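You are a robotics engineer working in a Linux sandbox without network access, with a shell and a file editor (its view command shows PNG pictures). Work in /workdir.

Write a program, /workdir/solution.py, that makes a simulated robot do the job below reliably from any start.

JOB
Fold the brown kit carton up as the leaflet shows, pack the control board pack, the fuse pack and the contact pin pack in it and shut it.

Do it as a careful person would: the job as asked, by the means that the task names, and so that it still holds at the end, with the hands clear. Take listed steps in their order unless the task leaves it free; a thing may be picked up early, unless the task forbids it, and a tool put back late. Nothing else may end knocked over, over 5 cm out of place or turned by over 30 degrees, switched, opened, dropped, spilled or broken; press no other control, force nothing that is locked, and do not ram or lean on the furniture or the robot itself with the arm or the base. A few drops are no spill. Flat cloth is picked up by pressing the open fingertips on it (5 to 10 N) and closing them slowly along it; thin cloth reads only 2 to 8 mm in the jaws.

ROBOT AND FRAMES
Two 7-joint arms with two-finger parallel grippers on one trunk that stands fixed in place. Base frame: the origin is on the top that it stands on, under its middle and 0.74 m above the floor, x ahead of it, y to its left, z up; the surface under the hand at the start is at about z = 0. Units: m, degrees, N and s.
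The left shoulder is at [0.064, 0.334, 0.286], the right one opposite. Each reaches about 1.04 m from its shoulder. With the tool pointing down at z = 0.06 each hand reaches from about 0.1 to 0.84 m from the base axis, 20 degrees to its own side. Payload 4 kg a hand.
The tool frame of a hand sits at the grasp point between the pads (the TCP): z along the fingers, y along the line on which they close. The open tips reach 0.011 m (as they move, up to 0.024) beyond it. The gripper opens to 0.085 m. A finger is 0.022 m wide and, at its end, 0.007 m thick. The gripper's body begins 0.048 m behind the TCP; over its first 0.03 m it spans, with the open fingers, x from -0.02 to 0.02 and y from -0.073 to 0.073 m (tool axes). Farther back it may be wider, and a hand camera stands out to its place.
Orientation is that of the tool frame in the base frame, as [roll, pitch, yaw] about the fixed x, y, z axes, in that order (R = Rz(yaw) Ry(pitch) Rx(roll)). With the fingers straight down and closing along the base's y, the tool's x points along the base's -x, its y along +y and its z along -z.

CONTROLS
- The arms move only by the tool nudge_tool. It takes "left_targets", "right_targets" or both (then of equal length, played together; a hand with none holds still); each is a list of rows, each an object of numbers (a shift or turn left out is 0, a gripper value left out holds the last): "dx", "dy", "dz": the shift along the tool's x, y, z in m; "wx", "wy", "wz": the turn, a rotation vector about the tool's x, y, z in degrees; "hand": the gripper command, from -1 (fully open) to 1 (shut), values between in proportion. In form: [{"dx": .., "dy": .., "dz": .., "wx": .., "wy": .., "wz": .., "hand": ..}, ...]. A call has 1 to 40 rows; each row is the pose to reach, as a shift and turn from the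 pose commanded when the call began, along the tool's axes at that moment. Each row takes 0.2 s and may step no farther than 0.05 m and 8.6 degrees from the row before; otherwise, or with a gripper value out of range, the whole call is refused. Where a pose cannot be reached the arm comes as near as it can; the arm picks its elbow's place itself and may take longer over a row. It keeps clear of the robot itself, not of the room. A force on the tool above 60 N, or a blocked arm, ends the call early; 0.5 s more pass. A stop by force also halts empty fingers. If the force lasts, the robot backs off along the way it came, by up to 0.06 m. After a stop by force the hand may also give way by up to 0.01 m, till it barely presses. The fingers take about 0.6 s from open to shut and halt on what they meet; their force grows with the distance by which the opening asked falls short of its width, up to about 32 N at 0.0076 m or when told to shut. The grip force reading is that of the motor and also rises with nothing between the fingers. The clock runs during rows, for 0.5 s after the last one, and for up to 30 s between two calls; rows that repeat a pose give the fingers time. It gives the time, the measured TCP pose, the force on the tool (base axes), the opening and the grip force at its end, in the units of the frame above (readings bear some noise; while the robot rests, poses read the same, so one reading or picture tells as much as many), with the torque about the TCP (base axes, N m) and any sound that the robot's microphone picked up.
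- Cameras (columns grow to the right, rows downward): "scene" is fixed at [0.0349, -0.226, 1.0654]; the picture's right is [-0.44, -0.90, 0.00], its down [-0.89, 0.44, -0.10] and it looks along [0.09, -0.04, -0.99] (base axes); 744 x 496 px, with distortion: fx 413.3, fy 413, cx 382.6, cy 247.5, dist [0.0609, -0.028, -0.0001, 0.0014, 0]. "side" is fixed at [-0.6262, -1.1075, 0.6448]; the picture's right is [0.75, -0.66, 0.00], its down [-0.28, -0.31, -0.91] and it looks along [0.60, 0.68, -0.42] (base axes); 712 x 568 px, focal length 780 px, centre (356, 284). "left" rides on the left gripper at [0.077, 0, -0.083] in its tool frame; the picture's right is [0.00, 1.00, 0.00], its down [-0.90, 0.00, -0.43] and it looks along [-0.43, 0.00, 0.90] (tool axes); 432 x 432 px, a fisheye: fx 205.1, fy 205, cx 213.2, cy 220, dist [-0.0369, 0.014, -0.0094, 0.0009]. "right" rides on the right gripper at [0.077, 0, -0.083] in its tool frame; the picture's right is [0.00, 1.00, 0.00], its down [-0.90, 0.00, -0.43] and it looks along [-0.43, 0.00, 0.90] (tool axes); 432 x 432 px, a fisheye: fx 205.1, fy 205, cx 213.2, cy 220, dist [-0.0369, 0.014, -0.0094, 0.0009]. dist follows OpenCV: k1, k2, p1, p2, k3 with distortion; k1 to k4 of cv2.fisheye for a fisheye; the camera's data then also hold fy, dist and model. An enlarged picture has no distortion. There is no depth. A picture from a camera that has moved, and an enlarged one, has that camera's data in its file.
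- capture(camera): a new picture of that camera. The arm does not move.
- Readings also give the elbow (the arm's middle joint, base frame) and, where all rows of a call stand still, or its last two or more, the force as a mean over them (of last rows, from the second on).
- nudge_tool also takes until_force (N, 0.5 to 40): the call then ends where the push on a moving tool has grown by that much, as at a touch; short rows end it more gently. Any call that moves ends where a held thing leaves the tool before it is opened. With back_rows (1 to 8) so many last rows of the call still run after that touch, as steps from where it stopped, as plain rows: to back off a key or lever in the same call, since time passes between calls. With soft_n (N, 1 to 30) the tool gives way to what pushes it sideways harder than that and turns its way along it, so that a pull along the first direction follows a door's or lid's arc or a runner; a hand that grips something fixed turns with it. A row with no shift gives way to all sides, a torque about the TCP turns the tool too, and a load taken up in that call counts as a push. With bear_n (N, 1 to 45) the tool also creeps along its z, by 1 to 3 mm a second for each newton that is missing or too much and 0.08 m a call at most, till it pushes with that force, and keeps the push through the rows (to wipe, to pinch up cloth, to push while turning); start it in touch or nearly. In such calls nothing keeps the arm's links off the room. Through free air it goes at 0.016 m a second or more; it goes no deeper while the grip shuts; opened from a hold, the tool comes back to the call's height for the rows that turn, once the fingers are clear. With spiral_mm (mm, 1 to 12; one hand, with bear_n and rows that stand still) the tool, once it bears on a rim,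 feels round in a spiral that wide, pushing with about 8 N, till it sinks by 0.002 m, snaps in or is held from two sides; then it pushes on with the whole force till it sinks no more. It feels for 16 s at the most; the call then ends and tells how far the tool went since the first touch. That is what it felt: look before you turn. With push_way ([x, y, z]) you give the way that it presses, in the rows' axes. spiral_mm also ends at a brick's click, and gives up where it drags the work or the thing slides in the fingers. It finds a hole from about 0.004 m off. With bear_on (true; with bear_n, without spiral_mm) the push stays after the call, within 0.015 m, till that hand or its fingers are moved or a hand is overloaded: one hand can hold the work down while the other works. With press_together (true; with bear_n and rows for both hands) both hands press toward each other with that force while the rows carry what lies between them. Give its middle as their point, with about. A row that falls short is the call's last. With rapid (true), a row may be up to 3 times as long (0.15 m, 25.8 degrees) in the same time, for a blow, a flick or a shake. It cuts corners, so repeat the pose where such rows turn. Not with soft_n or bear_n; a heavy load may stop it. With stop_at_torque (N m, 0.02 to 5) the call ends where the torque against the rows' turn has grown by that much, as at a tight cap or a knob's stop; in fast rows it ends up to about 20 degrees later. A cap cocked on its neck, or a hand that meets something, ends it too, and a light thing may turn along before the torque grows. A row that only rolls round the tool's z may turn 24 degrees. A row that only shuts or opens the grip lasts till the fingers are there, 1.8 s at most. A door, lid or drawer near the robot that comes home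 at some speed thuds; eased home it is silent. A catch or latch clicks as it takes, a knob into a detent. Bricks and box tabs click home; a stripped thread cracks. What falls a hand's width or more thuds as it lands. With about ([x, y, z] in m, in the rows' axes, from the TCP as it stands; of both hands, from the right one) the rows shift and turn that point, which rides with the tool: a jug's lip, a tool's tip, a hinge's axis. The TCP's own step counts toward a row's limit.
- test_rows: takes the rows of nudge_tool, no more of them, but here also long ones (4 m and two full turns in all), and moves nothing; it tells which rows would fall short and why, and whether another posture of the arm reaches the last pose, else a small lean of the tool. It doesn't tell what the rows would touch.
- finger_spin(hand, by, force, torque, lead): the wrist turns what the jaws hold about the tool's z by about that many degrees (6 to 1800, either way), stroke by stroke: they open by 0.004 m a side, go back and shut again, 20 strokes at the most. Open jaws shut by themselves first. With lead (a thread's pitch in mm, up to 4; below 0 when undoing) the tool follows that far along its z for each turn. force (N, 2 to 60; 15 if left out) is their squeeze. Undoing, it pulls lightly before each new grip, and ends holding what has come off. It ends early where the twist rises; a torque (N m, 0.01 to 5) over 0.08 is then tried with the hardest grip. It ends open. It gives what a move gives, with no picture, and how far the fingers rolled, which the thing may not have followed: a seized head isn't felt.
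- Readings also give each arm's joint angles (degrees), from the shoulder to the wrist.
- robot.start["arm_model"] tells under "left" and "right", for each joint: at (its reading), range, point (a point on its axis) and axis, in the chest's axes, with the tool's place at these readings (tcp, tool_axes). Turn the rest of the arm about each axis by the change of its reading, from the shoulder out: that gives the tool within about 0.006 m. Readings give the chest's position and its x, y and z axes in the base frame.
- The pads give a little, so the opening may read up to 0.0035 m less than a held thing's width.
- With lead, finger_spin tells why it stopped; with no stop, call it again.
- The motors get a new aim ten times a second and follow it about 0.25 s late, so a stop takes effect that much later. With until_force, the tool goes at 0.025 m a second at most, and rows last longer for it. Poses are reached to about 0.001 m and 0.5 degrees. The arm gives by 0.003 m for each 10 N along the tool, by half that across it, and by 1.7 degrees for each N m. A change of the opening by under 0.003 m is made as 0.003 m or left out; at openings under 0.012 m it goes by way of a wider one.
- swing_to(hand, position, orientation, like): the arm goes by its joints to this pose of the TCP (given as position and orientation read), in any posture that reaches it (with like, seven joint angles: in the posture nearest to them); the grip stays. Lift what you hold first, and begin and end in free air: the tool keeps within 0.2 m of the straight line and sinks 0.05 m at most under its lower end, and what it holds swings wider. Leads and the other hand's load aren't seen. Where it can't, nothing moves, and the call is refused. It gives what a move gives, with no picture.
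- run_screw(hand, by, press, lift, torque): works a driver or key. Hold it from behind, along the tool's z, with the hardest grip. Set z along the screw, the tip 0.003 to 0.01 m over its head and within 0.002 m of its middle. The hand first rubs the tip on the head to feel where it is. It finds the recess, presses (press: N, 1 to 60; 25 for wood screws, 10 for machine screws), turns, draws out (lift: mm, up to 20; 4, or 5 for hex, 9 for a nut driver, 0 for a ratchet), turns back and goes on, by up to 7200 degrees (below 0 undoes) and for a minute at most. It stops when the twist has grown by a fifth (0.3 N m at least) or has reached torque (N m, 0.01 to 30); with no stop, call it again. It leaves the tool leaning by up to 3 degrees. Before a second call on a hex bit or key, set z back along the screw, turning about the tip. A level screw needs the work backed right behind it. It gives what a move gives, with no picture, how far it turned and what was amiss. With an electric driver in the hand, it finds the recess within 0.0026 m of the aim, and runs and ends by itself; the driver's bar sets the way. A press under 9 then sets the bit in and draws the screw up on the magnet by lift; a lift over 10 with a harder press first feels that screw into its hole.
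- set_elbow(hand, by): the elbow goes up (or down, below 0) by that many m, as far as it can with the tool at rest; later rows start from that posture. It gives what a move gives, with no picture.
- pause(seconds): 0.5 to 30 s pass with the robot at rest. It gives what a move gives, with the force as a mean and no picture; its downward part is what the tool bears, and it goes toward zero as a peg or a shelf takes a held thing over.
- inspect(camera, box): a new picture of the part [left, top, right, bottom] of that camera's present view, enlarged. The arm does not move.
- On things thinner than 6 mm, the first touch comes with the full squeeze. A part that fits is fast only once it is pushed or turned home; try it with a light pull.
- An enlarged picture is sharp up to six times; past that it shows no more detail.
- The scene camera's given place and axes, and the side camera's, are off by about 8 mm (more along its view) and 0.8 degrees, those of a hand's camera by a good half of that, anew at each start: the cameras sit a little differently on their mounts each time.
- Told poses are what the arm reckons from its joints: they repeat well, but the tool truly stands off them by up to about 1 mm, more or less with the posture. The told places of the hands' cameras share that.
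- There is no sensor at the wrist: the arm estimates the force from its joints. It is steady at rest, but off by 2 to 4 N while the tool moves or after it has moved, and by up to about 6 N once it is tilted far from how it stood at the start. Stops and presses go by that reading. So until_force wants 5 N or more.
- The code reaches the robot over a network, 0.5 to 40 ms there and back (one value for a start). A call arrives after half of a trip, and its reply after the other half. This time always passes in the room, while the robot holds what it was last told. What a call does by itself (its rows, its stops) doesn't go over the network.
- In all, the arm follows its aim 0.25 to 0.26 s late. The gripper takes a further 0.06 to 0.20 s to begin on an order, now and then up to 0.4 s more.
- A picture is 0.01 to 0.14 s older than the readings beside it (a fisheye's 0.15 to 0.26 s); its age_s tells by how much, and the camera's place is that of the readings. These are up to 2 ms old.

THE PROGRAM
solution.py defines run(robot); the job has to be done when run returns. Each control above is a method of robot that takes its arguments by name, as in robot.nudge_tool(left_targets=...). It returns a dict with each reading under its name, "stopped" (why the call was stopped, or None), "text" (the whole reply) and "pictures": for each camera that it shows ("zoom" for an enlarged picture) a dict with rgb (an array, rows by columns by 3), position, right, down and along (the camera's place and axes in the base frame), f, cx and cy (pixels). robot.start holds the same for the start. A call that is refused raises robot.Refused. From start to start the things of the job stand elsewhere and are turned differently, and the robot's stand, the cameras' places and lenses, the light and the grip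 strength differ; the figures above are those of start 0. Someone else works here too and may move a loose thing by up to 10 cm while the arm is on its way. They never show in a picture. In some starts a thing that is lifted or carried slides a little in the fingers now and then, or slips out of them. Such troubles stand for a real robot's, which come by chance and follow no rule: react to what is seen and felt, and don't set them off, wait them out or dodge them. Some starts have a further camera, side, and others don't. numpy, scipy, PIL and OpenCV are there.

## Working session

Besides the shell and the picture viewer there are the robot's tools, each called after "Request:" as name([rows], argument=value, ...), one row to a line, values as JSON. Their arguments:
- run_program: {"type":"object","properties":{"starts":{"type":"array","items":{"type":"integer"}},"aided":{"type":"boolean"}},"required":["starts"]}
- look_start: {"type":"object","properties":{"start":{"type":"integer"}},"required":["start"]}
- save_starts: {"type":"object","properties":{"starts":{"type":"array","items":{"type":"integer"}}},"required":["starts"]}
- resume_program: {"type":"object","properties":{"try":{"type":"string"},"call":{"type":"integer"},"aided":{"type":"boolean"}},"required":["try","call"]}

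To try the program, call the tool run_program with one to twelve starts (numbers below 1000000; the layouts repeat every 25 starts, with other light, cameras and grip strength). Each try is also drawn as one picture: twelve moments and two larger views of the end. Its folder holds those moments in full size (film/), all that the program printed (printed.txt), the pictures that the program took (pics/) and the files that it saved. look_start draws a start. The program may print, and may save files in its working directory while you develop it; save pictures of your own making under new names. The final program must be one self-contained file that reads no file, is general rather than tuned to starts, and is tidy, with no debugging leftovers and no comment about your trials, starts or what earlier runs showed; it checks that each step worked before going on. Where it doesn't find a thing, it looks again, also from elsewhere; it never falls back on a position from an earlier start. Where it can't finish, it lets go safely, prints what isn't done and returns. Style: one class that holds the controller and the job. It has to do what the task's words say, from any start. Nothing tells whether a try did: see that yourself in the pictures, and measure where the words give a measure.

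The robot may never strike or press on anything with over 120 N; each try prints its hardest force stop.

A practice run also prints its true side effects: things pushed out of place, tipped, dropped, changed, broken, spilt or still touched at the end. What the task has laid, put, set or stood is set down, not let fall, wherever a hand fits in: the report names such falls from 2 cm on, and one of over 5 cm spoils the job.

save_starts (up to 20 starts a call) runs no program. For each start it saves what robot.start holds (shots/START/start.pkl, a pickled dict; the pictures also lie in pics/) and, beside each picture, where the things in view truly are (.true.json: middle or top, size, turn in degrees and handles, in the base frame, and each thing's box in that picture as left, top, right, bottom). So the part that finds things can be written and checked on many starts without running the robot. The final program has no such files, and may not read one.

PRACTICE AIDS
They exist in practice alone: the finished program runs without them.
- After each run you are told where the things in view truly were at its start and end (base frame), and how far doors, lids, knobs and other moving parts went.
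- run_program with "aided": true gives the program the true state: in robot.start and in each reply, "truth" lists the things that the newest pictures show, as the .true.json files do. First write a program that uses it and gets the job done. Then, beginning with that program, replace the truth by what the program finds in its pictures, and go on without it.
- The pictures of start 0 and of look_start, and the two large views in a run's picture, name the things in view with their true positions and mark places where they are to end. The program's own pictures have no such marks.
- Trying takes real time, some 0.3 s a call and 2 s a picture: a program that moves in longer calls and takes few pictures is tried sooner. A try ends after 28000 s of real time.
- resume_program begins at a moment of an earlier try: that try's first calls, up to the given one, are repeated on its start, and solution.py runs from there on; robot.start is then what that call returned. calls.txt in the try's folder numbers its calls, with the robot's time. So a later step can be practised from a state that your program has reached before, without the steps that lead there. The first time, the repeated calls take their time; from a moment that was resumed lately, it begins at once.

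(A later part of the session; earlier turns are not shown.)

```bash
cd /workdir/dev; sed -n 1,420p p3_job.py
```

```text
    # ------------------------------------------------------------------ the carton's frame

    def at(self, u, v, height=CARD / 2):
        return apply(self.carton, (u, v, height - CARD / 2))

    @property
    def across(self):
        return self.carton[:3, 0]

    @property
    def lengthwise(self):
        return self.carton[:3, 1]

    def crease(self, name, offset=0.0):
        """A point of a panel's crease, the way outward and the way up from it when unfolded."""
        panel = PANELS[name]
        pose = self.carton @ panel_pose(panel.parent, self.angles)
        return apply(pose, panel.crease + offset * np.abs(np.cross(panel.way, UP))), pose[:3, :3] @ panel.way, pose[:3, 2]

    def closings(self):
        return self.across, -self.across, self.lengthwise, -self.lengthwise

    def slanted(self, axes, degrees):
        """These tool axes with the wrist leaning across the carton, to its far side."""
        return turn(np.cross(UP, self.across), degrees) @ axes

    # ------------------------------------------------------------------ pinning the carton down

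    def pins(self, *spots):
        """Shut fingertips bear on the flat card at one of these spots (u, v, cost), if the table is under it."""
        moves, spots = [], [spot for spot in spots if self.inland[cells(self.at(*spot[:2]))] > 0.02]
        leans = [np.zeros(3)] + [size * turn(UP, bearing) @ self.across for size in (16, 30) for bearing in range(0, 360, 45)]
        for closing, lean in product(self.closings(), leans):
            axes = tool_axes(closing, lean)
            for (u, v, cost), hand in product(spots, HANDS):
                down = tip_at(self.at(u, v, CARD) - tip_corner(axes, -UP), axes)
                moves.append(Move(hand, [moved(down, 0.085 * UP), down], cost + (np.linalg.norm(lean) / 45) ** 2, (u, v, 0.014)))
        return moves

    def rim_pins(self, places):
        """The fingertips, leaning outward, bear on the outer edge of the rim and leave the opening free."""
        moves, out = [], -self.lengthwise
        for u, hand, closing, lean, slant in product(places, HANDS, self.closings()[:2], (28, 36), (0, 14, 26)):
            axes = self.slanted(tool_axes(closing, lean * out), slant)
            down = self.corner_at(self.at(u, -0.072, 0.0555 + FINGER_THICK * abs(axes[2, 1])), axes)
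            moves.append(Move(hand, [moved(down, 0.05 * UP), down], (slant / 25) ** 2 - lean / 50, (u, -0.078, 0.008)))
        return moves

    def corner_at(self, point, axes):
        """Shut fingertips that lean out over the front wall, with the middle of their upper edge at this point."""
        edge = max((FINGER_WIDTH / 2 * axes[:, 0], FINGER_THICK * axes[:, 1]), key=lambda half: abs(unit(half) @ self.lengthwise))
        return tip_at(point - edge * np.sign(edge @ self.lengthwise), axes)

    def pin(self, move):
        """Feels for the card, then bears on it by aiming so much below it."""
        hand, down, depth = move.hand, self.corrected(move.steps[-1]), move.tag[2]
        self.play({hand: [moved(down, 0.016 * UP)]}, 0.025)
        self.pinning = (hand, move.tag)
        met = self.play({hand: [moved(down, -0.006 * UP)]}, 0.005, until_force=32)
        early = self.lag(hand)[2] - 0.006
        if not (met and abs(early) < 0.0045 and self.play({hand: [moved(down, (early - depth) * UP)]}, 0.005)
                and self.lag(hand)[2] > depth / 2):
            self.unpin()
            raise Stuck("a fingertip did not come down on the card")

    def unpin(self):
        if self.pinning:
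            hand, self.pinning = self.pinning[0], None
            self.rise(hand)

    def rise(self, hand, height=0.09):
        now = self.aim[hand]
        self.play({hand: [moved(now, max(0.015, height - tip_of(now)[2]) * UP)]}, 0.025)

    def pair(self, fold, without=()):
        """The best way for both arms to make a fold: (cost, the working arm's plan, the pinning arm's plan).

        There is no plan for the pinning arm if it can stay as it is.
        """
        best = (np.inf, None, None)
        for work in fold.works(fold.name) if self.mount_gap(apply(self.carton, self.swept(fold.after))) > 0 else ():
            self.update_obstacles((*without, *work.moving))
            plans = [plan for plan in self.plans(work.moves) if plan.cost < best[0] - 0.5]
            self.update_obstacles(without)
            if plans and self.pinning and any(self.pinning[1] == pin.tag for pin in work.pins):
                holder = self.balls_now(self.pinning[0])
                cost, plan = self.best_beside(plans, OTHER[self.pinning[0]], [holder], best[0])
                if plan and self.clearance(holder, 0.005, work.by_rim) > 0:
                    best = (cost, plan, None)
            if plans and best[0] > plans[0].cost + 1:
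                hands = {OTHER[plan.move.hand] for plan in plans}
                fresh = self.best_pair(plans, self.plans([pin for pin in work.pins if pin.hand in hands], 0.005, work.by_rim))
                best = fresh if fresh[0] < best[0] - 0.5 else best
        self.update_obstacles()
        return best

    def stage(self, plan, pin):
        """Pins the carton and brings the other hand to the start of its move. Tells whether all is ready for it."""
        self.planned = self.carton
        if pin:
            self.unpin()
            self.take_up(pin, plan)
            self.track()
            if apart(self.carton, self.planned) > 0.015:
                return False
            self.pin(pin.move)
        elif not self.travel(plan.move.hand, plan.joints[0], plan.move.steps[0].width):
            return False
        self.track()
        return bool(self.pinning) and apart(self.carton, self.planned) < 0.015

    def corrected(self, step):
        """A planned step, moved along with what the carton has moved since."""
        return Step(self.carton @ np.linalg.inv(self.planned) @ step.pose, step.width)

    def perform(self, hand, strokes, shift=0.0):
        for stroke in strokes:
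            self.do(hand, Stroke(*stroke), shift)

    def do(self, hand, stroke, shift=0.0):
        if not self.play({hand: [moved(self.corrected(step), shift) for step in stroke.steps]}, stroke.pace):
            raise Stuck("a hand was stopped on its way")
        if stroke.hold:
            self.note(self.robot.pause(seconds=stroke.hold))

    # ------------------------------------------------------------------ folding a panel that lies flat

    def nose_at(self, point, out, axes):
        """The shut fingertips with their lower front edge at this point, facing against `out`."""
        corner = tip_corner(axes, -out - UP)
        return tip_at(point - corner - UP * (tip_corner(axes, -UP)[2] - corner[2]), axes)

    def lift_grips(self, out):
        """Ways to hold the shut fingers against a cut edge, with what each costs."""
        along = np.cross(out, UP)
        for sign, lean in product((1, -1), (4, 14, 24)):
            yield tool_axes(sign * along, -lean * out), lean / 40
            yield tool_axes(sign * out, -lean * out), lean / 40 + 3
            for slant in (-10, 10):
                yield tool_axes(sign * out, slant * along - lean * out), lean / 40 + 4

    def lift_strokes(self, crease, out, length, axes, gap=0.009):
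        """The fingertips bear on a panel's cut edge and lift it a little by friction; then they bear on it anew."""
        def nose(radius, degrees):
            return self.nose_at(crease + turn(np.cross(out, UP), degrees) @ (radius * out - 0.002 * UP), out, axes)

        down, touch = nose(length + gap, 0), nose(length - 0.008, 0)
        short = [nose(length - 0.009, a) for a in np.linspace(5, 31, 6)]
        return [([moved(down, 0.09 * UP), moved(down, 0.012 * UP)], 0.025), ([down, touch], 0.005), (short, 0.006, 3),
                ([moved(short[-1], 0.024 * out), moved(down, 0.008 * UP), down, nose(length - 0.005, 0)], 0.008)]

    def lift(self, name, move):
        """Plays a move that begins with lift strokes. A flat panel's edge is found by feel, and must come along."""
        hand, (approach, touch, short, again, *rest) = move.hand, move.tag
        out = self.carton[:3, :3] @ PANELS[name].way
        self.perform(hand, [approach])
        if self.angles.get(name, 0) > 12:
            return self.perform(hand, [(again.steps[2:], again.pace), *rest])
        self.perform(hand, [(touch.steps[:1], 0.005)], -0.0025 * UP)
        ground = self.lag(hand)[2] - 0.003 if self.lag(hand)[2] > 0.001 else 0.0
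        for wanted, height in ((0.0055, 0), (0.006, 0.0013), (0.0065, -0.0005), (0.005, 0.002), (0.0075, 0.0005)):
            shift = (ground + height) * UP
            self.perform(hand, [touch], shift)
            for _ in range(3):
                missing = wanted - self.lag(hand) @ out
                if abs(missing) < 0.001:
                    break
                shift = shift - 1.2 * missing * out
                self.perform(hand, [(touch.steps[-1:], 0.005)], shift)
            self.perform(hand, [short], shift)
            if self.lag(hand) @ out > 0.0025:
                return self.perform(hand, [again, *rest], shift)
            self.perform(hand, [(again.steps[:2], 0.02)], shift)
        self.rise(hand)
        raise Stuck("the edge of a panel does not come up")

    def flat_work(self, name, length, angle, offset, spots):
        """Shut fingers carry a panel past upright and hold it there, so that it springs back to where it is wanted."""
        moves = []
        crease, out, up = self.crease(name, offset)
        points = [crease + turn(np.cross(out, up), a) @ ((length - 0.009) * out - CARD / 2 * up)
                  for a in np.linspace(6, angle, int(angle / 6))]
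        for axes, cost in self.lift_grips(out):
            arc = [self.nose_at(point, out, axes) for point in points]
            back = arc[:int(len(arc) * 0.45):-2]
            strokes = self.lift_strokes(crease, out, length, axes) + [(arc, 0.008, 6), (back + [moved(back[-1], 0.06 * UP)], 0.02)]
            moves += [move_of(hand, strokes, 5 * abs(offset) + cost) for hand in HANDS]
        return Work(moves, self.pins(*spots), [other for other in PANELS if name in (other, PANELS[other].parent)])

    def side_works(self, name):
        sign = PANELS[name].way[0]
        return (self.flat_work(name, 0.048, 162, v, [(-sign * 0.02, v, 0), (-sign * 0.06, v, 0)]) for v in (0, -0.045, 0.045))

    def wing_works(self, name):
        u = -PANELS[name].way[0] * 0.05
        return [self.flat_work(name, 0.040, 167, 0, [(u, 0.21, 0), (u, 0.18, 1), (u, 0.24, 1)])]

    def flap_works(self, name):
        return (self.flat_work(name, 0.0394, 102, u, [(u, 0.05, 0), (u, 0.15, 0), (u, 0, 0.3)]) for u in (0, -0.04, 0.04))

    # ------------------------------------------------------------------ the ears

    def ear_works(self, name):
        """Shut fingers sweep an ear round its upright crease, well past square, with their knuckles above the walls."""
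        moves = []
        crease, out, up = self.crease(name)
        inward, side = unit(up * (1, 1, 0)), self.crease(PANELS[name].parent)[0]
        hinge = side + out * (out @ (crease - side)) - 0.0012 * inward
        leans = [np.zeros(3), 12 * inward, 12 * out, 22 * inward, 14 * (inward + out)]
        for closing, lean in product(self.closings(), leans):
            if abs(closing @ inward) > 0.7 and lean @ inward < 10:      # the fingers' backs would push the side wall over
                continue
            axes = tool_axes(closing, lean)
            knuckle = 0.02 * abs(axes[2, 1]) + 0.012 * abs(axes[2, 0]) + 0.041 * (1 + axes[2, 2])

            def against(degrees, height):
                fold = turn(np.cross(out, inward), degrees)
                push, height = fold @ inward, height + knuckle
                overhang = max(0.0, push @ axes[:, 2] / axes[2, 2]) * (0.046 - height)
                return tip_at(hinge + height * UP + 0.042 * fold @ out - (CARD / 2 + overhang) * push - tip_corner(axes, push) * (1, 1, 0), axes)

            arc = [against(*pair) for pair in np.linspace((-56, 0.02), (145, 0.012), 21)]
            back = [against(*pair) for pair in np.linspace((130, 0.011), (70, 0.006), 5)]
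            strokes = [([moved(arc[0], 0.08 * UP), arc[0]], 0.025), (arc, 0.015, 5), (back + [moved(back[-1], 0.08 * UP)], 0.02)]
            moves += [move_of(hand, strokes, (np.linalg.norm(lean) / 16) ** 2) for hand in HANDS]
        return [Work(moves, self.pins(*((u, v, 0) for u in (-0.03, 0.03) for v in (-0.045, 0.045)), (0, 0.1, 0.2), (0, -0.1, 0.2)))]

    # ------------------------------------------------------------------ the front wall

    def front_pins(self):
        """A pin on the floor keeps the blank from buckling up."""
        return self.pins((0, 0, 0), (0, 0.045, 0.2), (0, 0.09, 1.5), (0, 0.15, 2))

    def inner_wall(self, wall, roll):
        """With the front wall and the roll at these angles: the inner wall's outer face at its crease,
        the way along it and the way out of it."""
        rim = np.interp(roll, (0, 20, 110, 180), (0, 10, 20, 65))
        pose = self.carton @ panel_pose("inner", {"front": wall, "rim": rim, "inner": roll - rim})
        return apply(pose, PANELS["inner"].crease - CARD / 2 * UP), -pose[:3, 1], -pose[:3, 2]

    def bend_works(self, _):
        """Shut fingers bend the inner wall's own crease. They bear toward it all the way, which spares the rim's."""
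        moves, out = [], -self.lengthwise
        for hand, (axes, cost) in product(HANDS, self.lift_grips(out)):
            arc = []
            for roll in np.linspace(14, 120, 21):
                crease, along, normal = self.inner_wall(0, roll)
                below = np.interp(roll, (45, 100, 135), (0.008, 0.014, 0.018))
                arc.append(self.nose_at(crease + 0.04 * along + below * (axes[:, 2] if normal @ axes[:, 2] > 0 else -along), out, axes))
            back = arc[-2:8:-2]
            moves.append(move_of(hand, self.lift_strokes(self.at(0, -0.128), out, 0.0482, axes)
                                 + [(arc, 0.008, 2), (back + [moved(back[-1], 0.01 * out + 0.05 * UP)], 0.015)], cost))
        return [Work(moves, self.front_pins(), FRONT)]

    def pinch_works(self, _):
        """One open finger stands the inner wall up. Then the hand grips it, presses its crease on the table and bends it on."""
        moves, out, crease = [], -self.lengthwise, self.at(0, -0.131)
        for hand, sign, slant in product(HANDS, (1, -1), (0, -12, 12)):
            axes = tool_axes(sign * out, slant * self.across)

            def behind(degrees):
                return tip_at(crease + turn(np.cross(out, UP), degrees) @ (0.046 * out) - 0.028 * out - 0.011 * UP, axes, 0.06)

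            def gripping(degrees, reach, width=0.0):
                fold = turn(np.cross(out, UP), degrees - 90)
                return tip_at(crease + fold @ (reach * UP), fold @ axes, width)

            start = moved(behind(24), 0.008 * out)
            moves.append(move_of(hand, [
                ([moved(start, 0.07 * UP), start], 0.025), ([behind(a) for a in np.linspace(24, 84, 9)], 0.008),
                ([gripping(90, 0.028, 0.012)], 0.007), ([gripping(90, 0.028)], 0.01), ([gripping(90, 0.021), gripping(117, 0.014)], 0.003),
                ([gripping(117, 0.004)], 0.0006, 1), ([gripping(98, 0.02), gripping(80, 0.022)], 0.005), ([gripping(80, 0.022, 0.04)], 0.01),
                ([gripping(80, 0.09, 0.04)], 0.02)], (slant / 12) ** 2))
        return [Work(moves, self.front_pins(), FRONT)]

    def front_works(self, _):
        """Shut fingers lift the front wall by the corner that the bent inner wall makes, and stand it up against the ears."""
        moves = []
        crease, out, up = self.crease("front")
        points = [crease + turn(np.cross(out, up), a) @ (np.interp(a, (30, 80), (0.047, 0.038)) * out - CARD / 2 * up)
                  for a in np.linspace(6, 90, 15)]
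        for hand, (axes, cost) in product(HANDS, self.lift_grips(out)):
            arc = [self.nose_at(point, out, axes) for point in points]
            back = arc[:5:-2]
            moves.append(move_of(hand, self.lift_strokes(crease, out, 0.056, axes, 0.045) + [
                (arc, 0.008, 5), (back + [moved(back[-1], 0.02 * out), moved(back[-1], 0.02 * out + 0.07 * UP)], 0.02)], cost))
        return [Work(moves, self.front_pins(), FRONT)]

    def roll_works(self, _):
        """The shut fingertips bear on the inner wall close to its crease, draw the front wall upright by it and roll it
        over the ears. Then their knuckle bears on the rim while they push the wall home, so that its tabs enter the slots."""
        moves, out = [], -self.lengthwise
        rest = np.clip(self.angles["rim"] + self.angles["inner"], 70, 105)
        rising = np.linspace((min(self.angles["front"], 55) - 12, rest - 8, 0.012), (90, rest + 27, 0.014), 8)
        path = [*rising[:-1], *np.linspace(rising[-1], (90, 135, 0.028), 5)[:-1], *np.linspace((90, 135, 0.028), (90, 172, 0.036), 6)]
        for hand, sign, slant in product(HANDS, (1, -1), (0, -10, 10)):
            def leaning(degrees):
                return turn(np.cross(out, UP), degrees) @ tool_axes(sign * out, slant * self.across)

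            def tips(*places):
                return [tip_at(self.at(0, v, height), leaning(lean)) for lean, v, height in places]

            arc, axes = [], leaning(4)
            for wall, roll, reach in path:
                crease, along, normal = self.inner_wall(wall, roll)
                back = 0.004 * (normal + axes[:, 2]) + 0.0075 * np.clip(normal @ axes[:, 1] / 0.4, -1, 1) * axes[:, 1]
                arc.append(tip_at(crease + reach * along + back, axes))
            moves.append(move_of(hand, [
                ([moved(arc[0], 0.05 * UP), arc[0]], 0.025), (arc[:8], 0.006), (arc[8:], 0.005),
                (tips((4, -0.060, 0.015), (4, -0.065, 0.014), (4, -0.065, 0.001), (8, -0.068, 0.001), (8, -0.068, -0.004)), 0.003),
                (tips((8, -0.068, 0), (14, -0.074, 0)), 0.002), (tips((14, -0.074, -0.01)), 0.003),
                (tips((8, -0.062, 0.008), (8, -0.05, 0.022), (4, -0.05, 0.062), (0, -0.069, 0.062)), 0.02),
                (tips((0, -0.069, 0.035)), 0.005), (tips((0, -0.069, 0.1)), 0.02)], (slant / 12) ** 2))
        return [Work(moves, self.front_pins(), FRONT)]

    def roll(self, _, move):
        """The rim gives slowly, so the knuckle bears on it longer and harder until the tabs click."""
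        hand, (*rolling, slide, press, clear, seat, away) = move.hand, move.tag
        self.sounds.clear()
        self.perform(hand, rolling)
        for farther, deeper in product((0, 0.003), (0, 0.002, 0.004, 0.006)):
            if not self.sounds and (not deeper or np.linalg.norm(self.state[hand + "_force"]) < 49):
                self.perform(hand, [slide] * (not deeper) + [(press.steps, press.pace, 2)], -farther * self.lengthwise - deeper * UP)
        if self.sounds:
            return self.perform(hand, [clear, seat, away])
        self.perform(hand, [clear, away])
        raise Stuck("the tabs of the front wall do not click into their slots")

    # ------------------------------------------------------------------ the back wall and the lid

    def lid_works(self, _):
        """A hand pinches a wing and swings back wall and lid up in one piece, leaning away from the flap as it goes."""
        moves, out, path = [], self.lengthwise, np.linspace((self.angles["back"], self.angles["lid"]), (94, 0), 16)
        flaps = [apply(self.carton @ panel_pose("flap", {**self.angles, "back": back, "lid": lid}), SURFACES["flap"]) for back, lid in path]
        for side, hand, sign, first, last in product((1, -1), HANDS, (1, -1), (20, 0, -20), (-48, -60)):
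            def holding(back, lid, width=0.0):
                axes = tool_axes(sign * self.across, np.interp(back, (0, 95), (first, last)) * out)
                pose = self.carton @ panel_pose("lid", {"back": back, "lid": lid})
                return tip_at(apply(pose, (side * 0.086, 0.182, 0.026)) + 0.012 * axes[:, 2], axes, width)

            down, arc, free = holding(*path[0], 0.03), [holding(*pair) for pair in path], holding(84, 0, 0.02)
            if min(hand_gap([step], flap) for step, flap in zip(arc[::3], flaps[::3])) > 0.007:
                moves.append(move_of(hand, [
                    ([moved(down, 0.07 * UP), down], 0.025), (arc[:1], 0.01), (arc[1:], 0.015, 5), ([holding(84, 0)], 0.02),
                    ([free], 0.01), ([moved(free, -0.05 * free.pose[:3, 2])], 0.025)], 1.5 - (first + 48) / 50 - (last + 48) / 40))
        raised = self.carton_points(angles={**self.angles, "back": 96, "lid": 4}, without=[name for name in PANELS if name not in LID[1:]])
        on_floor = self.pins(*((u, v, 0) for u in (-0.05, 0, 0.05) for v in (-0.04, -0.015)))
        return [Work(moves, [pin for pin in on_floor if hand_gap(pin.steps[-1:], raised) > 0.008], LID),
                Work(moves, self.rim_pins((0, -0.045, 0.045)), LID, True)]

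    def shut_work(self, u):
        """One open finger carries the lid over, drawing it forward, which keeps the back wall up.
        Then the hand slides back till its other finger stands behind the back wall, and presses the lid home."""
        moves, out, now = [], self.lengthwise, (self.angles["back"], self.angles["lid"])

        def on_lid(back, lid, reach):
            pose = self.carton @ panel_pose("lid", {"back": back, "lid": lid})
            return apply(pose, PANELS["lid"].crease + (u, reach, -CARD / 2)), pose[:3, 2]

        for hand, sign, slant in product(HANDS, (1, -1), (0, 13, 24)):
            def leaning(degrees):
                return self.slanted(tool_axes(sign * out, degrees * out), slant)

            def pressing(lid, reach, lean, back=90):
                point, push = on_lid(back, lid, reach)
                return tip_at(point - open_tip(leaning(lean), -out, push), leaning(lean), WIDE)

            def caging(lid, lean, gap=0.0):
                step, along = pressing(lid, 0.08, lean), on_lid(90, lid, 1)[0] - on_lid(90, lid, 0)[0]
                rear = tip_of(step) + WIDE / 2 * sign * step.pose[:3, 1] - self.at(0, 0.0785 + gap)
                return moved(step, -along * (rear @ out) / (along @ out))

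            axes = leaning(19)
            if sum(now) < 75:
                over = [tip_at(on_lid(back, lid, 0.1446)[0] + below * axes[:, 2] + (WIDE / 2 + 0.0115) * sign * axes[:, 1], axes, WIDE)
                        for back, lid, below in np.linspace((now[0] - 10, now[1], 0.034), (84, 8, 0.026), 7)]
                over = [moved(step, max(0.0, 0.024 - tip_of(step)[2]) * UP) for step in over]
                over += [pressing(lid, 0.115, 19) for lid in (15, 25, 35, 43, 50)]
            else:
                back, lid = np.minimum(now, (85, 50))
                places = [*np.linspace((lid, 0.006, 19, back - 8), (lid, 0.012, 19, 90), 4), *np.linspace((lid, 0.03, 19, 90), (max(50, lid + 5), 0.115, 19, 90), 7)]
                over = [pressing(*place) for place in places]
            start = moved(over[0], 0.02 * out)
            moves.append(move_of(hand, [
                ([moved(start, 0.06 * UP), start], 0.025), (over, 0.012), ([pressing(lid, 0.115, 19) for lid in (58, 65)], 0.012),
                ([caging(65, 19, 0.009), caging(65, 31, 0.009), caging(64, 31)], 0.006),
                ([caging(68, 29), caging(73, 27), caging(78, 24)], 0.004), ([moved(caging(83, 22), -0.003 * out)], 0.003),
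                ([moved(step, -0.005 * out) for step in (caging(87, 19), caging(91.5, 17))], 0.004, 4),
                ([moved(caging(86, 17), height * UP) for height in (0, 0.08)], 0.008)], (slant / 20) ** 2 + 8 * abs(u)))
        return Work(moves, self.rim_pins((u,)), LID, True)

    def shut_works(self, _):
        return (self.shut_work(u) for u in (0.03, 0, 0.045))

    def tuck_steps(self, u, pinning, farther):
        """The pinning hand leaves the rim, folds the flap in with the edge of its fingertips, goes down with it
        and draws back. It goes a little farther than the flap, since both hands give."""
        lean = np.degrees(np.arctan2(pinning[:, 2] @ self.lengthwise, -pinning[2, 2]))
        axes = turn(np.cross(UP, self.lengthwise), lean - 13) @ pinning

        def on_flap(lid, flap, reach, beyond):
            pose = self.carton @ panel_pose("flap", {"back": 90, "lid": lid, "flap": flap})
            return self.corner_at(apply(pose, PANELS["flap"].crease + (u, reach, -CARD / 2)) + beyond * self.lengthwise, axes)

        arc = [on_flap(*place) for place in np.linspace((64, self.angles["flap"] - 8, 0.033, 0), (64, 102, 0.025, farther), 10)]
        down = [on_flap(lid, 102, reach, farther) for lid, reach in ((68, 0.024), (73, 0.023), (78, 0.021))]
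        return ([self.corner_at(self.at(u, -0.082, 0.058), pinning), self.corner_at(self.at(u, -0.108, 0.075), pinning)],
                [self.corner_at(self.at(u, -0.102, 0.118), axes), moved(arc[0], -0.008 * axes[:, 2])], arc, down,
                [moved(down[-1], -0.02 * self.lengthwise + 0.004 * UP), moved(down[-1], -0.05 * self.lengthwise + 0.05 * UP)])

    def shut(self, _, move):
        """Once the carton is free, the finger behind it pushes it on a little, and so is sure to hold the back wall up.
        If the lid resists, it is let up again and the flap is folded in farther."""
        hand, (approach, over, down, cage, lower, enter, press, away) = move.hand, move.tag
        other, (u, _, _) = self.pinning
        for strokes in ([approach, over], [down]):
            self.perform(hand, strokes)
            if self.lag(hand)[2] > 0.005:
                self.perform(hand, [(over.steps[:-4:-1], over.pace)])
                raise Stuck("a wing of the lid does not go in")
```

```bash
cd /workdir/dev; sed -n 420,851p p3_job.py | head -c 29000
```

```text
                raise Stuck("a wing of the lid does not go in")
        self.perform(hand, [cage])
        self.pinning, pinning = None, self.aim[other].pose[:3, :3]
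        self.play({other: self.tuck_steps(u, pinning, 0)[0]}, 0.015)
        for farther in (0.005, 0.008, 0.011):
            self.carton = shifted(self.carton, *(-0.005 * self.lengthwise[:2]), 0)
            _, reach, fold, follow, back = self.tuck_steps(u, pinning, farther)
            self.perform(hand, [(cage.steps[-1:], 0.004)])
            if (self.play({other: reach}, 0.015) and self.play({other: fold}, 0.004)
                    and self.play({hand: [self.corrected(step) for step in lower.steps], other: follow}, 0.004)
                    and self.play({other: back}, 0.01) and self.lag(hand)[2] < 0.003):
                self.perform(hand, [enter])
                if self.lag(hand)[2] < 0.004:
                    return self.perform(hand, [press, away])
        raise Stuck("the flap does not go in behind the front wall")

    # ------------------------------------------------------------------ making room

    def drag_moves(self, goal):
        """The open fingertips bear on a flat panel and take the carton along to the goal.

        They can turn it only while it slides, so on a short way they rub it to and fro.
        """
        rubs = int((0.012 * abs(turn_between(self.carton, goal)) - np.linalg.norm((goal - self.carton)[:2, 3])) / 0.036 + 0.8)
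        poses = poses_between(self.carton, goal, max(5, 2 * rubs + 1))
        if rubs > 0:
            poses = [shifted(pose, *(0.018 * np.sin(k * np.pi / 2) * pose[:2, 1]), 0) for k, pose in enumerate(poses)]
        spots, height = [(0, 0.03, self.across, 0.1), (0, -0.03, self.across, 0.2)], CARD
        if self.angles["back"] < 5:
            spots += [(0, 0.1, self.across, 0), (0, 0.2, self.lengthwise, 0.3)]
            spots += [(u, 0.02, self.lengthwise, 0.3) for u in (-0.04, 0.04)]
            spots += [(0, v, self.across, 0.3) for v in (0.17, 0.22) if self.angles["near wing"] < 5]
        elif self.angles["lid"] > 80:
            spots, height = [(0, 0.04, self.across, 0)], 0.0495
        moves, card = [], self.carton_points()
        for (u, v, way, cost), sign, lean in product(spots, (1, -1), (0, -14, 14, -28, 28)):
            axes = tool_axes(sign * way, lean * np.cross(way, UP))
            down = np.linalg.inv(self.carton) @ tip_at(self.at(u, v, height + FINGER_WIDTH / 2 * abs(axes[2, 0])), axes, WIDE).pose
            path = [Step(pose @ down, WIDE) for pose in poses]
            if (self.inland[cells([apply(step.pose, (0, y, 0)) for step in path for y in (-0.046, 0.046)])].min() > 0.005
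                    and hand_gap([moved(path[0], rise * UP) for rise in (0, 0.025, 0.05)], card[card[:, 2] > height + 0.007]) > 0.006):
                moves += [Move(hand, [moved(path[0], 0.08 * UP), *path, moved(path[-1], 0.08 * UP)], cost + (lean / 25) ** 2, goal) for hand in HANDS]
        return moves

    def drag(self, goal):
        """One pull toward the goal, or as much of the way as a hand can follow. The card lags behind the fingers."""
        self.unpin()
        self.planned, parts = self.carton, [toward(self.carton, goal, share) for share in (1.15, 0.75, 0.4)]
        self.update_obstacles(without=(*PANELS, *self.packed))
        plan = next((plans[0] for part in parts if (plans := self.lone_plans(self.drag_moves(part), 0.005))), None)
        self.update_obstacles()
        if not plan:
            raise Stuck("no hand can draw the carton to where there is room")
        self.make_way(plan)
        self.take_up(plan)
        self.track()
        if apart(self.carton, self.planned) > 0.012:
            return
        hand, (_, *path, _) = plan.move.hand, plan.move.steps
        self.play({hand: [moved(path[0], 0.008 * UP)]}, 0.025)
        sink = 0.003
        for _ in range(3):
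            self.play({hand: [moved(path[0], -sink * UP)]}, 0.004)
            missing = 0.003 - self.lag(hand)[2]
            if abs(missing) < 0.0008:
                break
            sink += missing
        self.play({hand: [moved(step, -sink * UP) for step in path]}, 0.008)
        self.play({hand: [tip_at(tip_of(path[-1]) + height * UP, path[-1].pose[:3, :3], width)
                          for height, width in ((0.008, WIDE), (0.012, 0.055), (0.08, 0.055))]}, 0.015)
        self.carton = toward(self.carton, plan.move.tag, 0.8)
        self.track()

    def swept(self, after):
        """Points of the carton, in its own frame, at several moments of a fold that leaves these angles."""
        return np.concatenate([self.carton_points(np.eye(4), angles={
            **self.angles, **{name: (1 - k) * self.angles[name] + k * angle for name, angle in after.items()}}) for k in (0, 0.4, 0.7, 1)])

    def mount_gap(self, points):
        """How far those of the points that are off the table keep from the robot's fixed parts."""
        points, mounts = points[(points[:, 2] > 0.02) & (points[:, 0] < 0.15)], self.mounts[self.mounts[:, 2] < 0.2]
        return (np.linalg.norm(points[:, None] - mounts[:, :3], axis=-1) - mounts[:, 3]).min(initial=1)

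    def stations(self, after):
        """The poses that leave room for a fold, and to which the carton can be slid without touching a thing
        that has to stay; and how unhandy each is."""
        side, shape, swept = np.sign(self.lengthwise[1]), self.carton_points(np.eye(4))[::2], self.swept(after)
        things = np.concatenate([apply(self.leaflet, LEAFLET_BASE), self.clutter])
        things, mounts = cKDTree(things[:, :2]), self.mounts[self.mounts[:, 2] < 0.03]

        def room(pose):
            points = apply(pose, shape)
            return min(things.query(points[:, :2], distance_upper_bound=0.03)[0].min(), self.mount_gap(points) + 0.01)

        def cost(pose):
            into_mounts = (mounts[:, 3] - np.linalg.norm(apply(pose, shape)[:, None, :2] - mounts[:, :2], axis=-1)).max()
            return (30 * abs(pose[0, 3] - 0.24) + 8 * abs(side * pose[1, 3] + 0.075) + 4 * abs(pose[1, 0])
                    + 20 * max(0.0, into_mounts) + 5 * apart(pose, self.carton) - 0.5 * (pose is self.carton))

        grid = [frame(turn(UP, yaw) @ np.diag([1, side, 1]), (x, side * y, CARD / 2))
                for x, y, yaw in product(np.arange(0.09, 0.29, 0.015), np.arange(-0.195, 0.17, 0.04), (0, -12, 12))]
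        least = min(0.007, room(self.carton) - 0.002)
        poses = [pose for pose in grid if self.inland[cells(pose[:3, 3])] > 0.055 and room(pose) > 0.012
                 and self.mount_gap(apply(pose, swept)) > 0.008
                 and all(room(between) > least for between in poses_between(self.carton, pose, 6)[1:-1])]
        poses += [self.carton] * bool(self.mount_gap(apply(self.carton, swept)) > 0)
        return poses, np.array([cost(pose) for pose in poses])

    def station_for(self, fold):
        """The handiest pose in which the arms can make the fold, once the packs are out of the way."""
        here, pinning, best = self.carton, self.pinning, (np.inf, None)
        poses, costs = self.stations(fold.after)
        places, self.pinning = np.reshape(poses, (-1, 4, 4))[:, :2, 3], None
        for tried in range(min(50, len(poses))):
            k = costs.argmin()
            self.carton, costs[k] = poses[k], np.inf
            costs += 1.5 * np.exp(-(((places - places[k]) / (0.02, 0.06)) ** 2).sum(1))
            best = min(best, (self.pair(fold, tuple(self.packs))[0], self.carton), key=lambda pair: pair[0])
            if best[0] < FAIR + tried / 6:
                break
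        self.carton, self.pinning = here, pinning
        self.update_obstacles()
        if best[1] is None:
            raise Stuck("there is no place where both hands reach the carton")
        return best[1]

    def slide_to(self, goal):
        """Sets the packs that are in the way aside, and slides the carton to the goal."""
        for _ in range(5):
            swept = np.concatenate([self.carton_points(pose) for pose in poses_between(self.carton, goal, 8)])
            for name in list(self.packs):
                if cKDTree(swept[:, :2]).query(self.pack_points(name)[:, :2])[0].min() < 0.05:
                    self.set_aside(name, swept)
            if apart(self.carton, goal) < 0.008:
                return
            self.drag(goal)

    def make_room(self, fold):
        """Brings the carton to where the arms can make the fold, unless it lies there. Gives the two arms' plans."""
        cost, plan, pin = self.pair(fold)
        for limit in (FAIR + 1, FAIR + 8, np.inf):
            if cost < limit:
                break
            self.slide_to(self.station_for(fold))
            cost, plan, pin = self.pair(fold)
        if plan is None:
            raise Stuck("the two hands cannot both reach the carton")
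        return plan, pin

    # ------------------------------------------------------------------ the leaflet

    def leaflet_moves(self, goal):
        """A hand pinches the top corner on its own side, with its wrist out to that side and off the wall, and slides the leaflet."""
        moves, down = [], unit(LEAFLET[1] - LEAFLET[2])
        for (hand, corner), sign, degrees in product(zip(HANDS, LEAFLET[2:]), (1, -1), (45, 65, 85)):
            inward = unit(corner * (0, -1, 0))
            closing = np.cross(down, inward)
            along = turn(closing, degrees) @ down
            axes = np.column_stack([np.cross(sign * closing, along), sign * closing, along])

            def at_corner(pose, depth, width):
                return Step(pose @ tip_at(corner + 0.014 * (down + inward) + depth * along, axes).pose, width)

            moves.append(move_of(hand, [
                ([at_corner(self.leaflet, depth, 0.04) for depth in (-0.07, 0.016)], 0.01), ([at_corner(self.leaflet, 0.016, 0.0)], 0.01),
                ([at_corner(pose, 0.016, 0.0) for pose in poses_between(self.leaflet, goal, 5)], 0.005),
                ([at_corner(goal, 0.016, 0.03)], 0.01), ([at_corner(goal, -0.07, 0.03)], 0.01)],
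                -10 * np.linalg.norm(apply(goal, corner) - apply(self.leaflet, corner))))
        return moves

    def slide_leaflet(self, goal):
        """Tells whether the leaflet got to the goal."""
        self.unpin()
        for _ in range(4):
            self.update_obstacles(without=("leaflet",))
            plans = next(filter(None, (self.plans(self.leaflet_moves(toward(self.leaflet, goal, share))) for share in (1, 0.8, 0.6))), None)
            self.update_obstacles()
            if not plans or apart(self.leaflet, goal, 0.21) < 0.015:
                break
            self.make_way(plans[0])
            self.take_up(plans[0])
            self.planned, last = self.carton, self.leaflet
            self.perform(plans[0].move.hand, plans[0].move.tag)
            self.leaflet = goal
            self.update_obstacles()
            self.track_leaflet(last)
        return apart(self.leaflet, goal, 0.21) < 0.03

    def set_leaflet_back(self):
        """Slides the leaflet back to the wall if it stands in the arms' working space."""
        back, offset = self.wall
        middle = apply(self.leaflet, (LEAFLET_DEPTH / 2, 0, 0))
        goal = frame(np.column_stack([back, np.cross(UP, back), UP]), middle + (offset - 0.022 - LEAFLET_DEPTH - middle @ back) * back)
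        if back[0] > 0 and apart(self.leaflet, goal) > 0.06:
            self.slide_leaflet(goal)

    def restore_leaflet(self):
        """Draws the shut carton out of the leaflet's place, and slides the leaflet back into it."""
        if apart(self.leaflet, self.leaflet_home) < 0.015:
            return
        place = distance_to(apply(self.leaflet_home, LEAFLET_BASE))
        free = [pose for pose in self.stations({})[0] if place[cells(self.carton_points(pose))].min() > 0.004]
        self.slide_to(min(free, key=partial(apart, self.carton), default=self.carton))
        carton = distance_to(self.carton_points())
        way = [pose for pose in poses_between(self.leaflet, self.leaflet_home, 20) if carton[cells(apply(pose, LEAFLET_BASE))].min() > 0.004]
        self.slide_leaflet(way[-1] if way else self.leaflet)
        if apart(self.leaflet, self.leaflet_home) > 0.04:
            raise Stuck("the leaflet does not get back to its place")

    # ------------------------------------------------------------------ the packs

    def grasp_moves(self, name, poses, grips, spare):
        """A hand comes down round a pack that lies at one of the poses (pose, cost).

        A grip is (hand, the pack's axis to close along, its sign, lean).
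        """
        moves = []
        for (pose, cost), grip in product(poses, grips):
            hand, axis, sign, lean = grip
            closing = sign * pose[:3, axis]
            axes = tool_axes(closing, lean * np.cross(closing, UP))
            width = PACKS[name].size[axis]
            tip = pose[:3, 3] + (0.004 + FINGER_WIDTH / 2 * abs(axes[2, 0])) * UP + 0.004 * axes[:, 2] * (1, 1, 0)
            down = Step(tip_at(tip, axes, width).pose, min(WIDE, width + spare))
            moves.append(Move(hand, [moved(down, 0.1 * UP), moved(down, 0.05 * UP), down], cost + (lean / 25) ** 2, (grip, pose)))
        return moves

    def take_moves(self, name, grips):
        return self.grasp_moves(name, [(self.packs[name], 0)], grips, 0.007 if self.in_carton(self.packs[name]) else 0.022)

    def put_plans(self, name, poses, grips):
        poses = [(shifted(pose, 0, 0, half), cost) for pose, cost in poses for half in (0, 180)]
        return self.lone_plans(self.grasp_moves(name, poses, grips, 0.007))

    def carry_plans(self, name, poses, axes):
        """The best way for one hand to take a pack up and to set it down at one of the poses; None if there is none."""
        self.update_obstacles(without=(name,))
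        takes = self.lone_plans(self.take_moves(name, product(HANDS, axes, (1, -1), (0, -16, 16, -32, 32, -44, 44))), 0.008)
        takes = {plan.move.tag[0]: plan for plan in takes[::-1]}
        pairs = [(takes[put.move.tag[0]], put) for put in self.put_plans(name, poses, list(takes))]
        self.update_obstacles()
        return min(pairs, default=None, key=lambda pair: pair[0].cost + pair[1].cost + 0.1 * abs(pair[0].joints[0, 6] - pair[1].joints[0, 6]))

    def pick(self, name, take):
        """Takes a pack up. Tells whether it lay where it had been seen and is in the fingers."""
        grip, seen = take.move.tag
        hand, width = grip[0], PACKS[name].size[grip[1]]
        self.unpin()
        self.make_way(take)
        self.take_up(take)
        if not self.find_pack(name, self.look(hand)) or apart(self.packs[name], seen, 0.05) > 0.012:
            return False
        above, _, down = self.take_moves(name, [grip])[0].steps
        self.play({hand: [above, moved(down, 0.028 * UP)]}, 0.03)
        if self.play({hand: [down]}, 0.008, until_force=12):
            self.grip(hand, width - 0.009)
            if abs(self.measured(hand).width - width + 0.001) < 0.004:
                self.carrying = hand
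                del self.packs[name]
                self.update_obstacles()
            else:
                self.grip(hand, down.width)
        self.play({hand: [Step(above.pose, self.aim[hand].width)]}, 0.02)
        return self.holds()

    def holds(self):
        """Tells whether a pack is still in the fingers."""
        if self.carrying and self.measured(self.carrying).width < self.aim[self.carrying].width + 0.003:
            self.carrying = None
        return bool(self.carrying)

    def hover(self, put):
        """Carries the pack to above its place. Tells whether it is still held."""
        self.make_way(put)
        self.take_up(put._replace(move=put.move._replace(steps=[self.aim[put.move.hand]])))
        return self.holds()

    def set_down(self, hand, down, leeway=0.06):
        """Lowers the pack till it stands and lets it go, unless it meets something more than `leeway` too early."""
        shut = self.aim[hand].width
        self.play({hand: [Step(moved(down, 0.06 * UP).pose, shut)]}, 0.02)
        self.play({hand: [Step(moved(down, -0.002 * UP).pose, shut)]}, 0.005, until_force=10)
        if (self.measured(hand).pose - down.pose)[2, 3] < leeway:
            self.carrying = None
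            self.grip(hand, down.width)
        self.rise(hand, 0.11)

    def set_aside(self, name, swept):
        """Carries a pack to a bare place near by, outside the area in which the carton is moved and worked on."""
        axes = [axis for axis in (0, 1) if PACKS[name].size[axis] < WIDE - 0.015]
        for _ in range(4):
            across, along = MAP[..., 0], MAP[..., 1] * np.sign(self.lengthwise[1])
            unused = ~((across > 0.03) & (across < 0.43) & (along > -0.38) & (along < 0.32))
            unused[cells(np.concatenate([swept, *(self.pack_points(other) for other in self.packs if other != name)]))] = False
            room = np.minimum(np.minimum(self.open, self.inland) + 0.015, distance_in(unused))[::6, ::6]
            spots = MAP[::6, ::6][room > 0.065]
            to_arm = np.min([np.linalg.norm(spots[:, :2] - arm["points"][0, :2], axis=1) for arm in self.arms.values()], axis=0)
            costs = (2 * np.linalg.norm(spots - self.packs[name][:3, 3], axis=1) + 40 * np.clip(0.09 - room[room > 0.065], 0, None)
                     + 30 * np.clip(0.26 - to_arm, 0, None) + 20 * np.clip(np.abs(spots[:, 0] - 0.22) - 0.13, 0, None)
                     + 20 * np.clip(0.4 - np.abs(spots[:, 1]), 0, None) + 1.2 * (spots @ self.lengthwise > 0))
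            batches = np.array_split(np.argsort(costs), 1 + len(costs) // 12)
            plans = next(filter(None, (self.carry_plans(name, [(on_table(*spots[k, :2], yaw), costs[k]) for k in batch for yaw in (0, 90)], axes)
                                       for batch in batches)), None)
            if not plans:
                raise Stuck(f"no hand can set the {name} aside")
            take, put = plans
            if self.pick(name, take) and self.hover(put):
                self.set_down(put.move.hand, put.move.steps[-1])
                self.packs[name] = put.move.tag[1]
                if self.find_pack(name, self.look(put.move.hand)):
                    return self.update_obstacles()
            self.seek_pack(name)
        raise Stuck(f"the {name} cannot be set aside")

    def place_of(self, name):
        pack = PACKS[name]
        length = self.across if pack.across else self.lengthwise
        return frame(np.column_stack([length, np.cross(UP, length), UP]), self.at(*pack.place, CARD))

    def places_for(self, name):
        """A pack's place, and others close by that may leave the fingers more room; with what each costs."""
        return [(shifted(self.place_of(name), x, y, 0), 600 * abs(x + y)) for x, y in ((0, 0), (0.004, 0), (-0.004, 0), (0, 0.003), (0, -0.003))]

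    def carry_in(self, name):
        """Carries a pack to its place in the carton. Tells whether it was set down and is seen there."""
        plans = self.carry_plans(name, self.places_for(name), [0 if PACKS[name].across else 1])
        if not plans:
            if apart(self.packs[name], self.place_of(name), 0.03) > 0.012:
                self.set_aside(name, self.carton_points())
            return False
        (take, put), hand, self.planned = plans, plans[0].move.hand, self.carton
        if not self.pick(name, take):
            return False
        while put and self.hover(put):
            self.track()
            if apart(self.carton, self.planned) < 0.015:
                self.set_down(hand, self.corrected(put.move.steps[-1]), 0.014)
                if not self.holds():
                    self.packs[name] = self.place_of(name)
                    return self.find_pack(name, self.look(hand))
                break
            put, self.planned = next(iter(self.put_plans(name, self.places_for(name), [take.move.tag[0]])), None), self.carton
        if self.holds() and self.hover(take):
            self.set_down(hand, take.move.steps[-1])
        return False

    def pack(self, name):
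        """Packs a pack, and sets it right if it has landed too far from its place."""
        if name not in self.packs:
            self.seek_pack(name)
        for allowed in (0.006, 0.006, 0.008, 0.01, 0.012, 0.012, 0.012):
            if not self.carry_in(name):
                self.seek_pack(name)
            if apart(self.packs[name], self.place_of(name), 0.03) < allowed:
                self.packed[name] = np.linalg.inv(self.carton) @ self.packs.pop(name)
                return self.update_obstacles()
        raise Stuck(f"the {name} does not get to its place")

    # ------------------------------------------------------------------ the job

    def folds(self):
        """The folds in their order; the last one shuts the carton."""
        def plain(_, move):
            self.perform(move.hand, move.tag)

        sides = [Fold(f"{end} side", self.side_works, self.lift, {f"{end} side": 89, f"{end} front ear": -32, f"{end} back ear": -32}, 78)
                 for end in ("far", "near")]
        ears = [Fold(f"{end} {which} ear", self.ear_works, plain, {f"{end} {which} ear": 85}, 55)
                for end, which in product(("far", "near"), ("front", "back"))]
        return [*sides, *ears,
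                Fold("inner", self.bend_works, self.lift, {"inner": 42, "rim": 6}, 24),
                Fold("inner", self.pinch_works, plain, {"inner": 63, "rim": 4}, 45),
                Fold("front", self.front_works, self.lift, {"front": 45}, 25),
                Fold("rim", self.roll_works, self.roll, {"front": 90, "rim": 85, "inner": 95, "far side": 89, "near side": 89,
                                                         "far front ear": 90, "near front ear": 90}, 0),
                Fold("flap", self.flap_works, self.lift, {"flap": 50}, 30),
                *(Fold(f"{end} wing", self.wing_works, self.lift, {f"{end} wing": 93}, 80) for end in ("near", "far")),
                Fold("back", self.lid_works, plain, {"back": 37, "lid": -4}, 25),
                Fold("lid", self.shut_works, self.shut, {"lid": 91, "back": 88, "flap": 91}, 80)]

    def make(self, fold):
        """Makes a fold and looks at it; makes it again if it has not taken, or if the carton slid away under the hand."""
        trouble, may_slide = "the carton does not stay in its place", fold.name in (*FRONT, *LID[:2])
        for _ in range(6):
            plan, pin = self.make_room(fold)
            before, finished = self.angles, False
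            try:
                if not self.stage(plan, pin):
                    self.unpin()
                    continue
                staged = self.carton
                fold.play(fold.name, plan.move)
                self.angles, finished, trouble = {**self.angles, **fold.after}, True, f"the {fold.name} does not stay folded"
            except Stuck as reason:
                trouble = str(reason)
                if self.aim[plan.move.hand].width < plan.move.steps[0].width:
                    self.grip(plan.move.hand, 0.025)
                self.hands_off()
            self.track(folded=[name for name, angle in fold.after.items() if name in (fold.name, "lid") or abs(angle - before[name]) > 12])
            if finished and self.angles[fold.name] >= fold.least and self.angles["lid"] > -30:
                if may_slide or apart(self.carton, staged) < 0.008:
                    return
                may_slide = True
                self.unpin()
        raise Stuck(trouble)

    def hands_off(self):
        """Sets down what is carried, and takes both hands up off the work."""
        if self.holds():
            now = self.measured(self.carrying)
            self.set_down(self.carrying, moved(Step(now.pose, now.width + 0.012), (0.004 - tip_of(now)[2]) * UP), np.inf)
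        rise = max(0.015, 0.1 - min(tip_of(self.aim[hand])[2] for hand in HANDS))
        if not self.play({hand: [moved(self.aim[hand], rise * UP)] for hand in HANDS}):
            for hand in HANDS:
                self.rise(hand)
        self.pinning = None

    def run(self):
        *folds, shutting = self.folds()
        steps = [("finding the carton", self.survey), ("making room at the leaflet", self.set_leaflet_back),
                 ("laying the blank out", lambda: self.slide_to(self.station_for(folds[0])))]
        steps += [(f"folding the {fold.name}", partial(self.make, fold)) for fold in folds]
        steps += [("making room to shut the carton", partial(self.make_room, shutting))]
        steps += [(f"packing the {name}", partial(self.pack, name)) for name in PACKS]
        steps += [("shutting the carton", partial(self.make, shutting)), ("putting the leaflet back", self.restore_leaflet)]
        try:
            while steps:
                steps[0][1]()
                steps.pop(0)
        except (Stuck, self.robot.Refused) as reason:
            print(f"Stopped, since {reason}. Not done: {', '.join(dict(steps))}.")
        self.hands_off()
```

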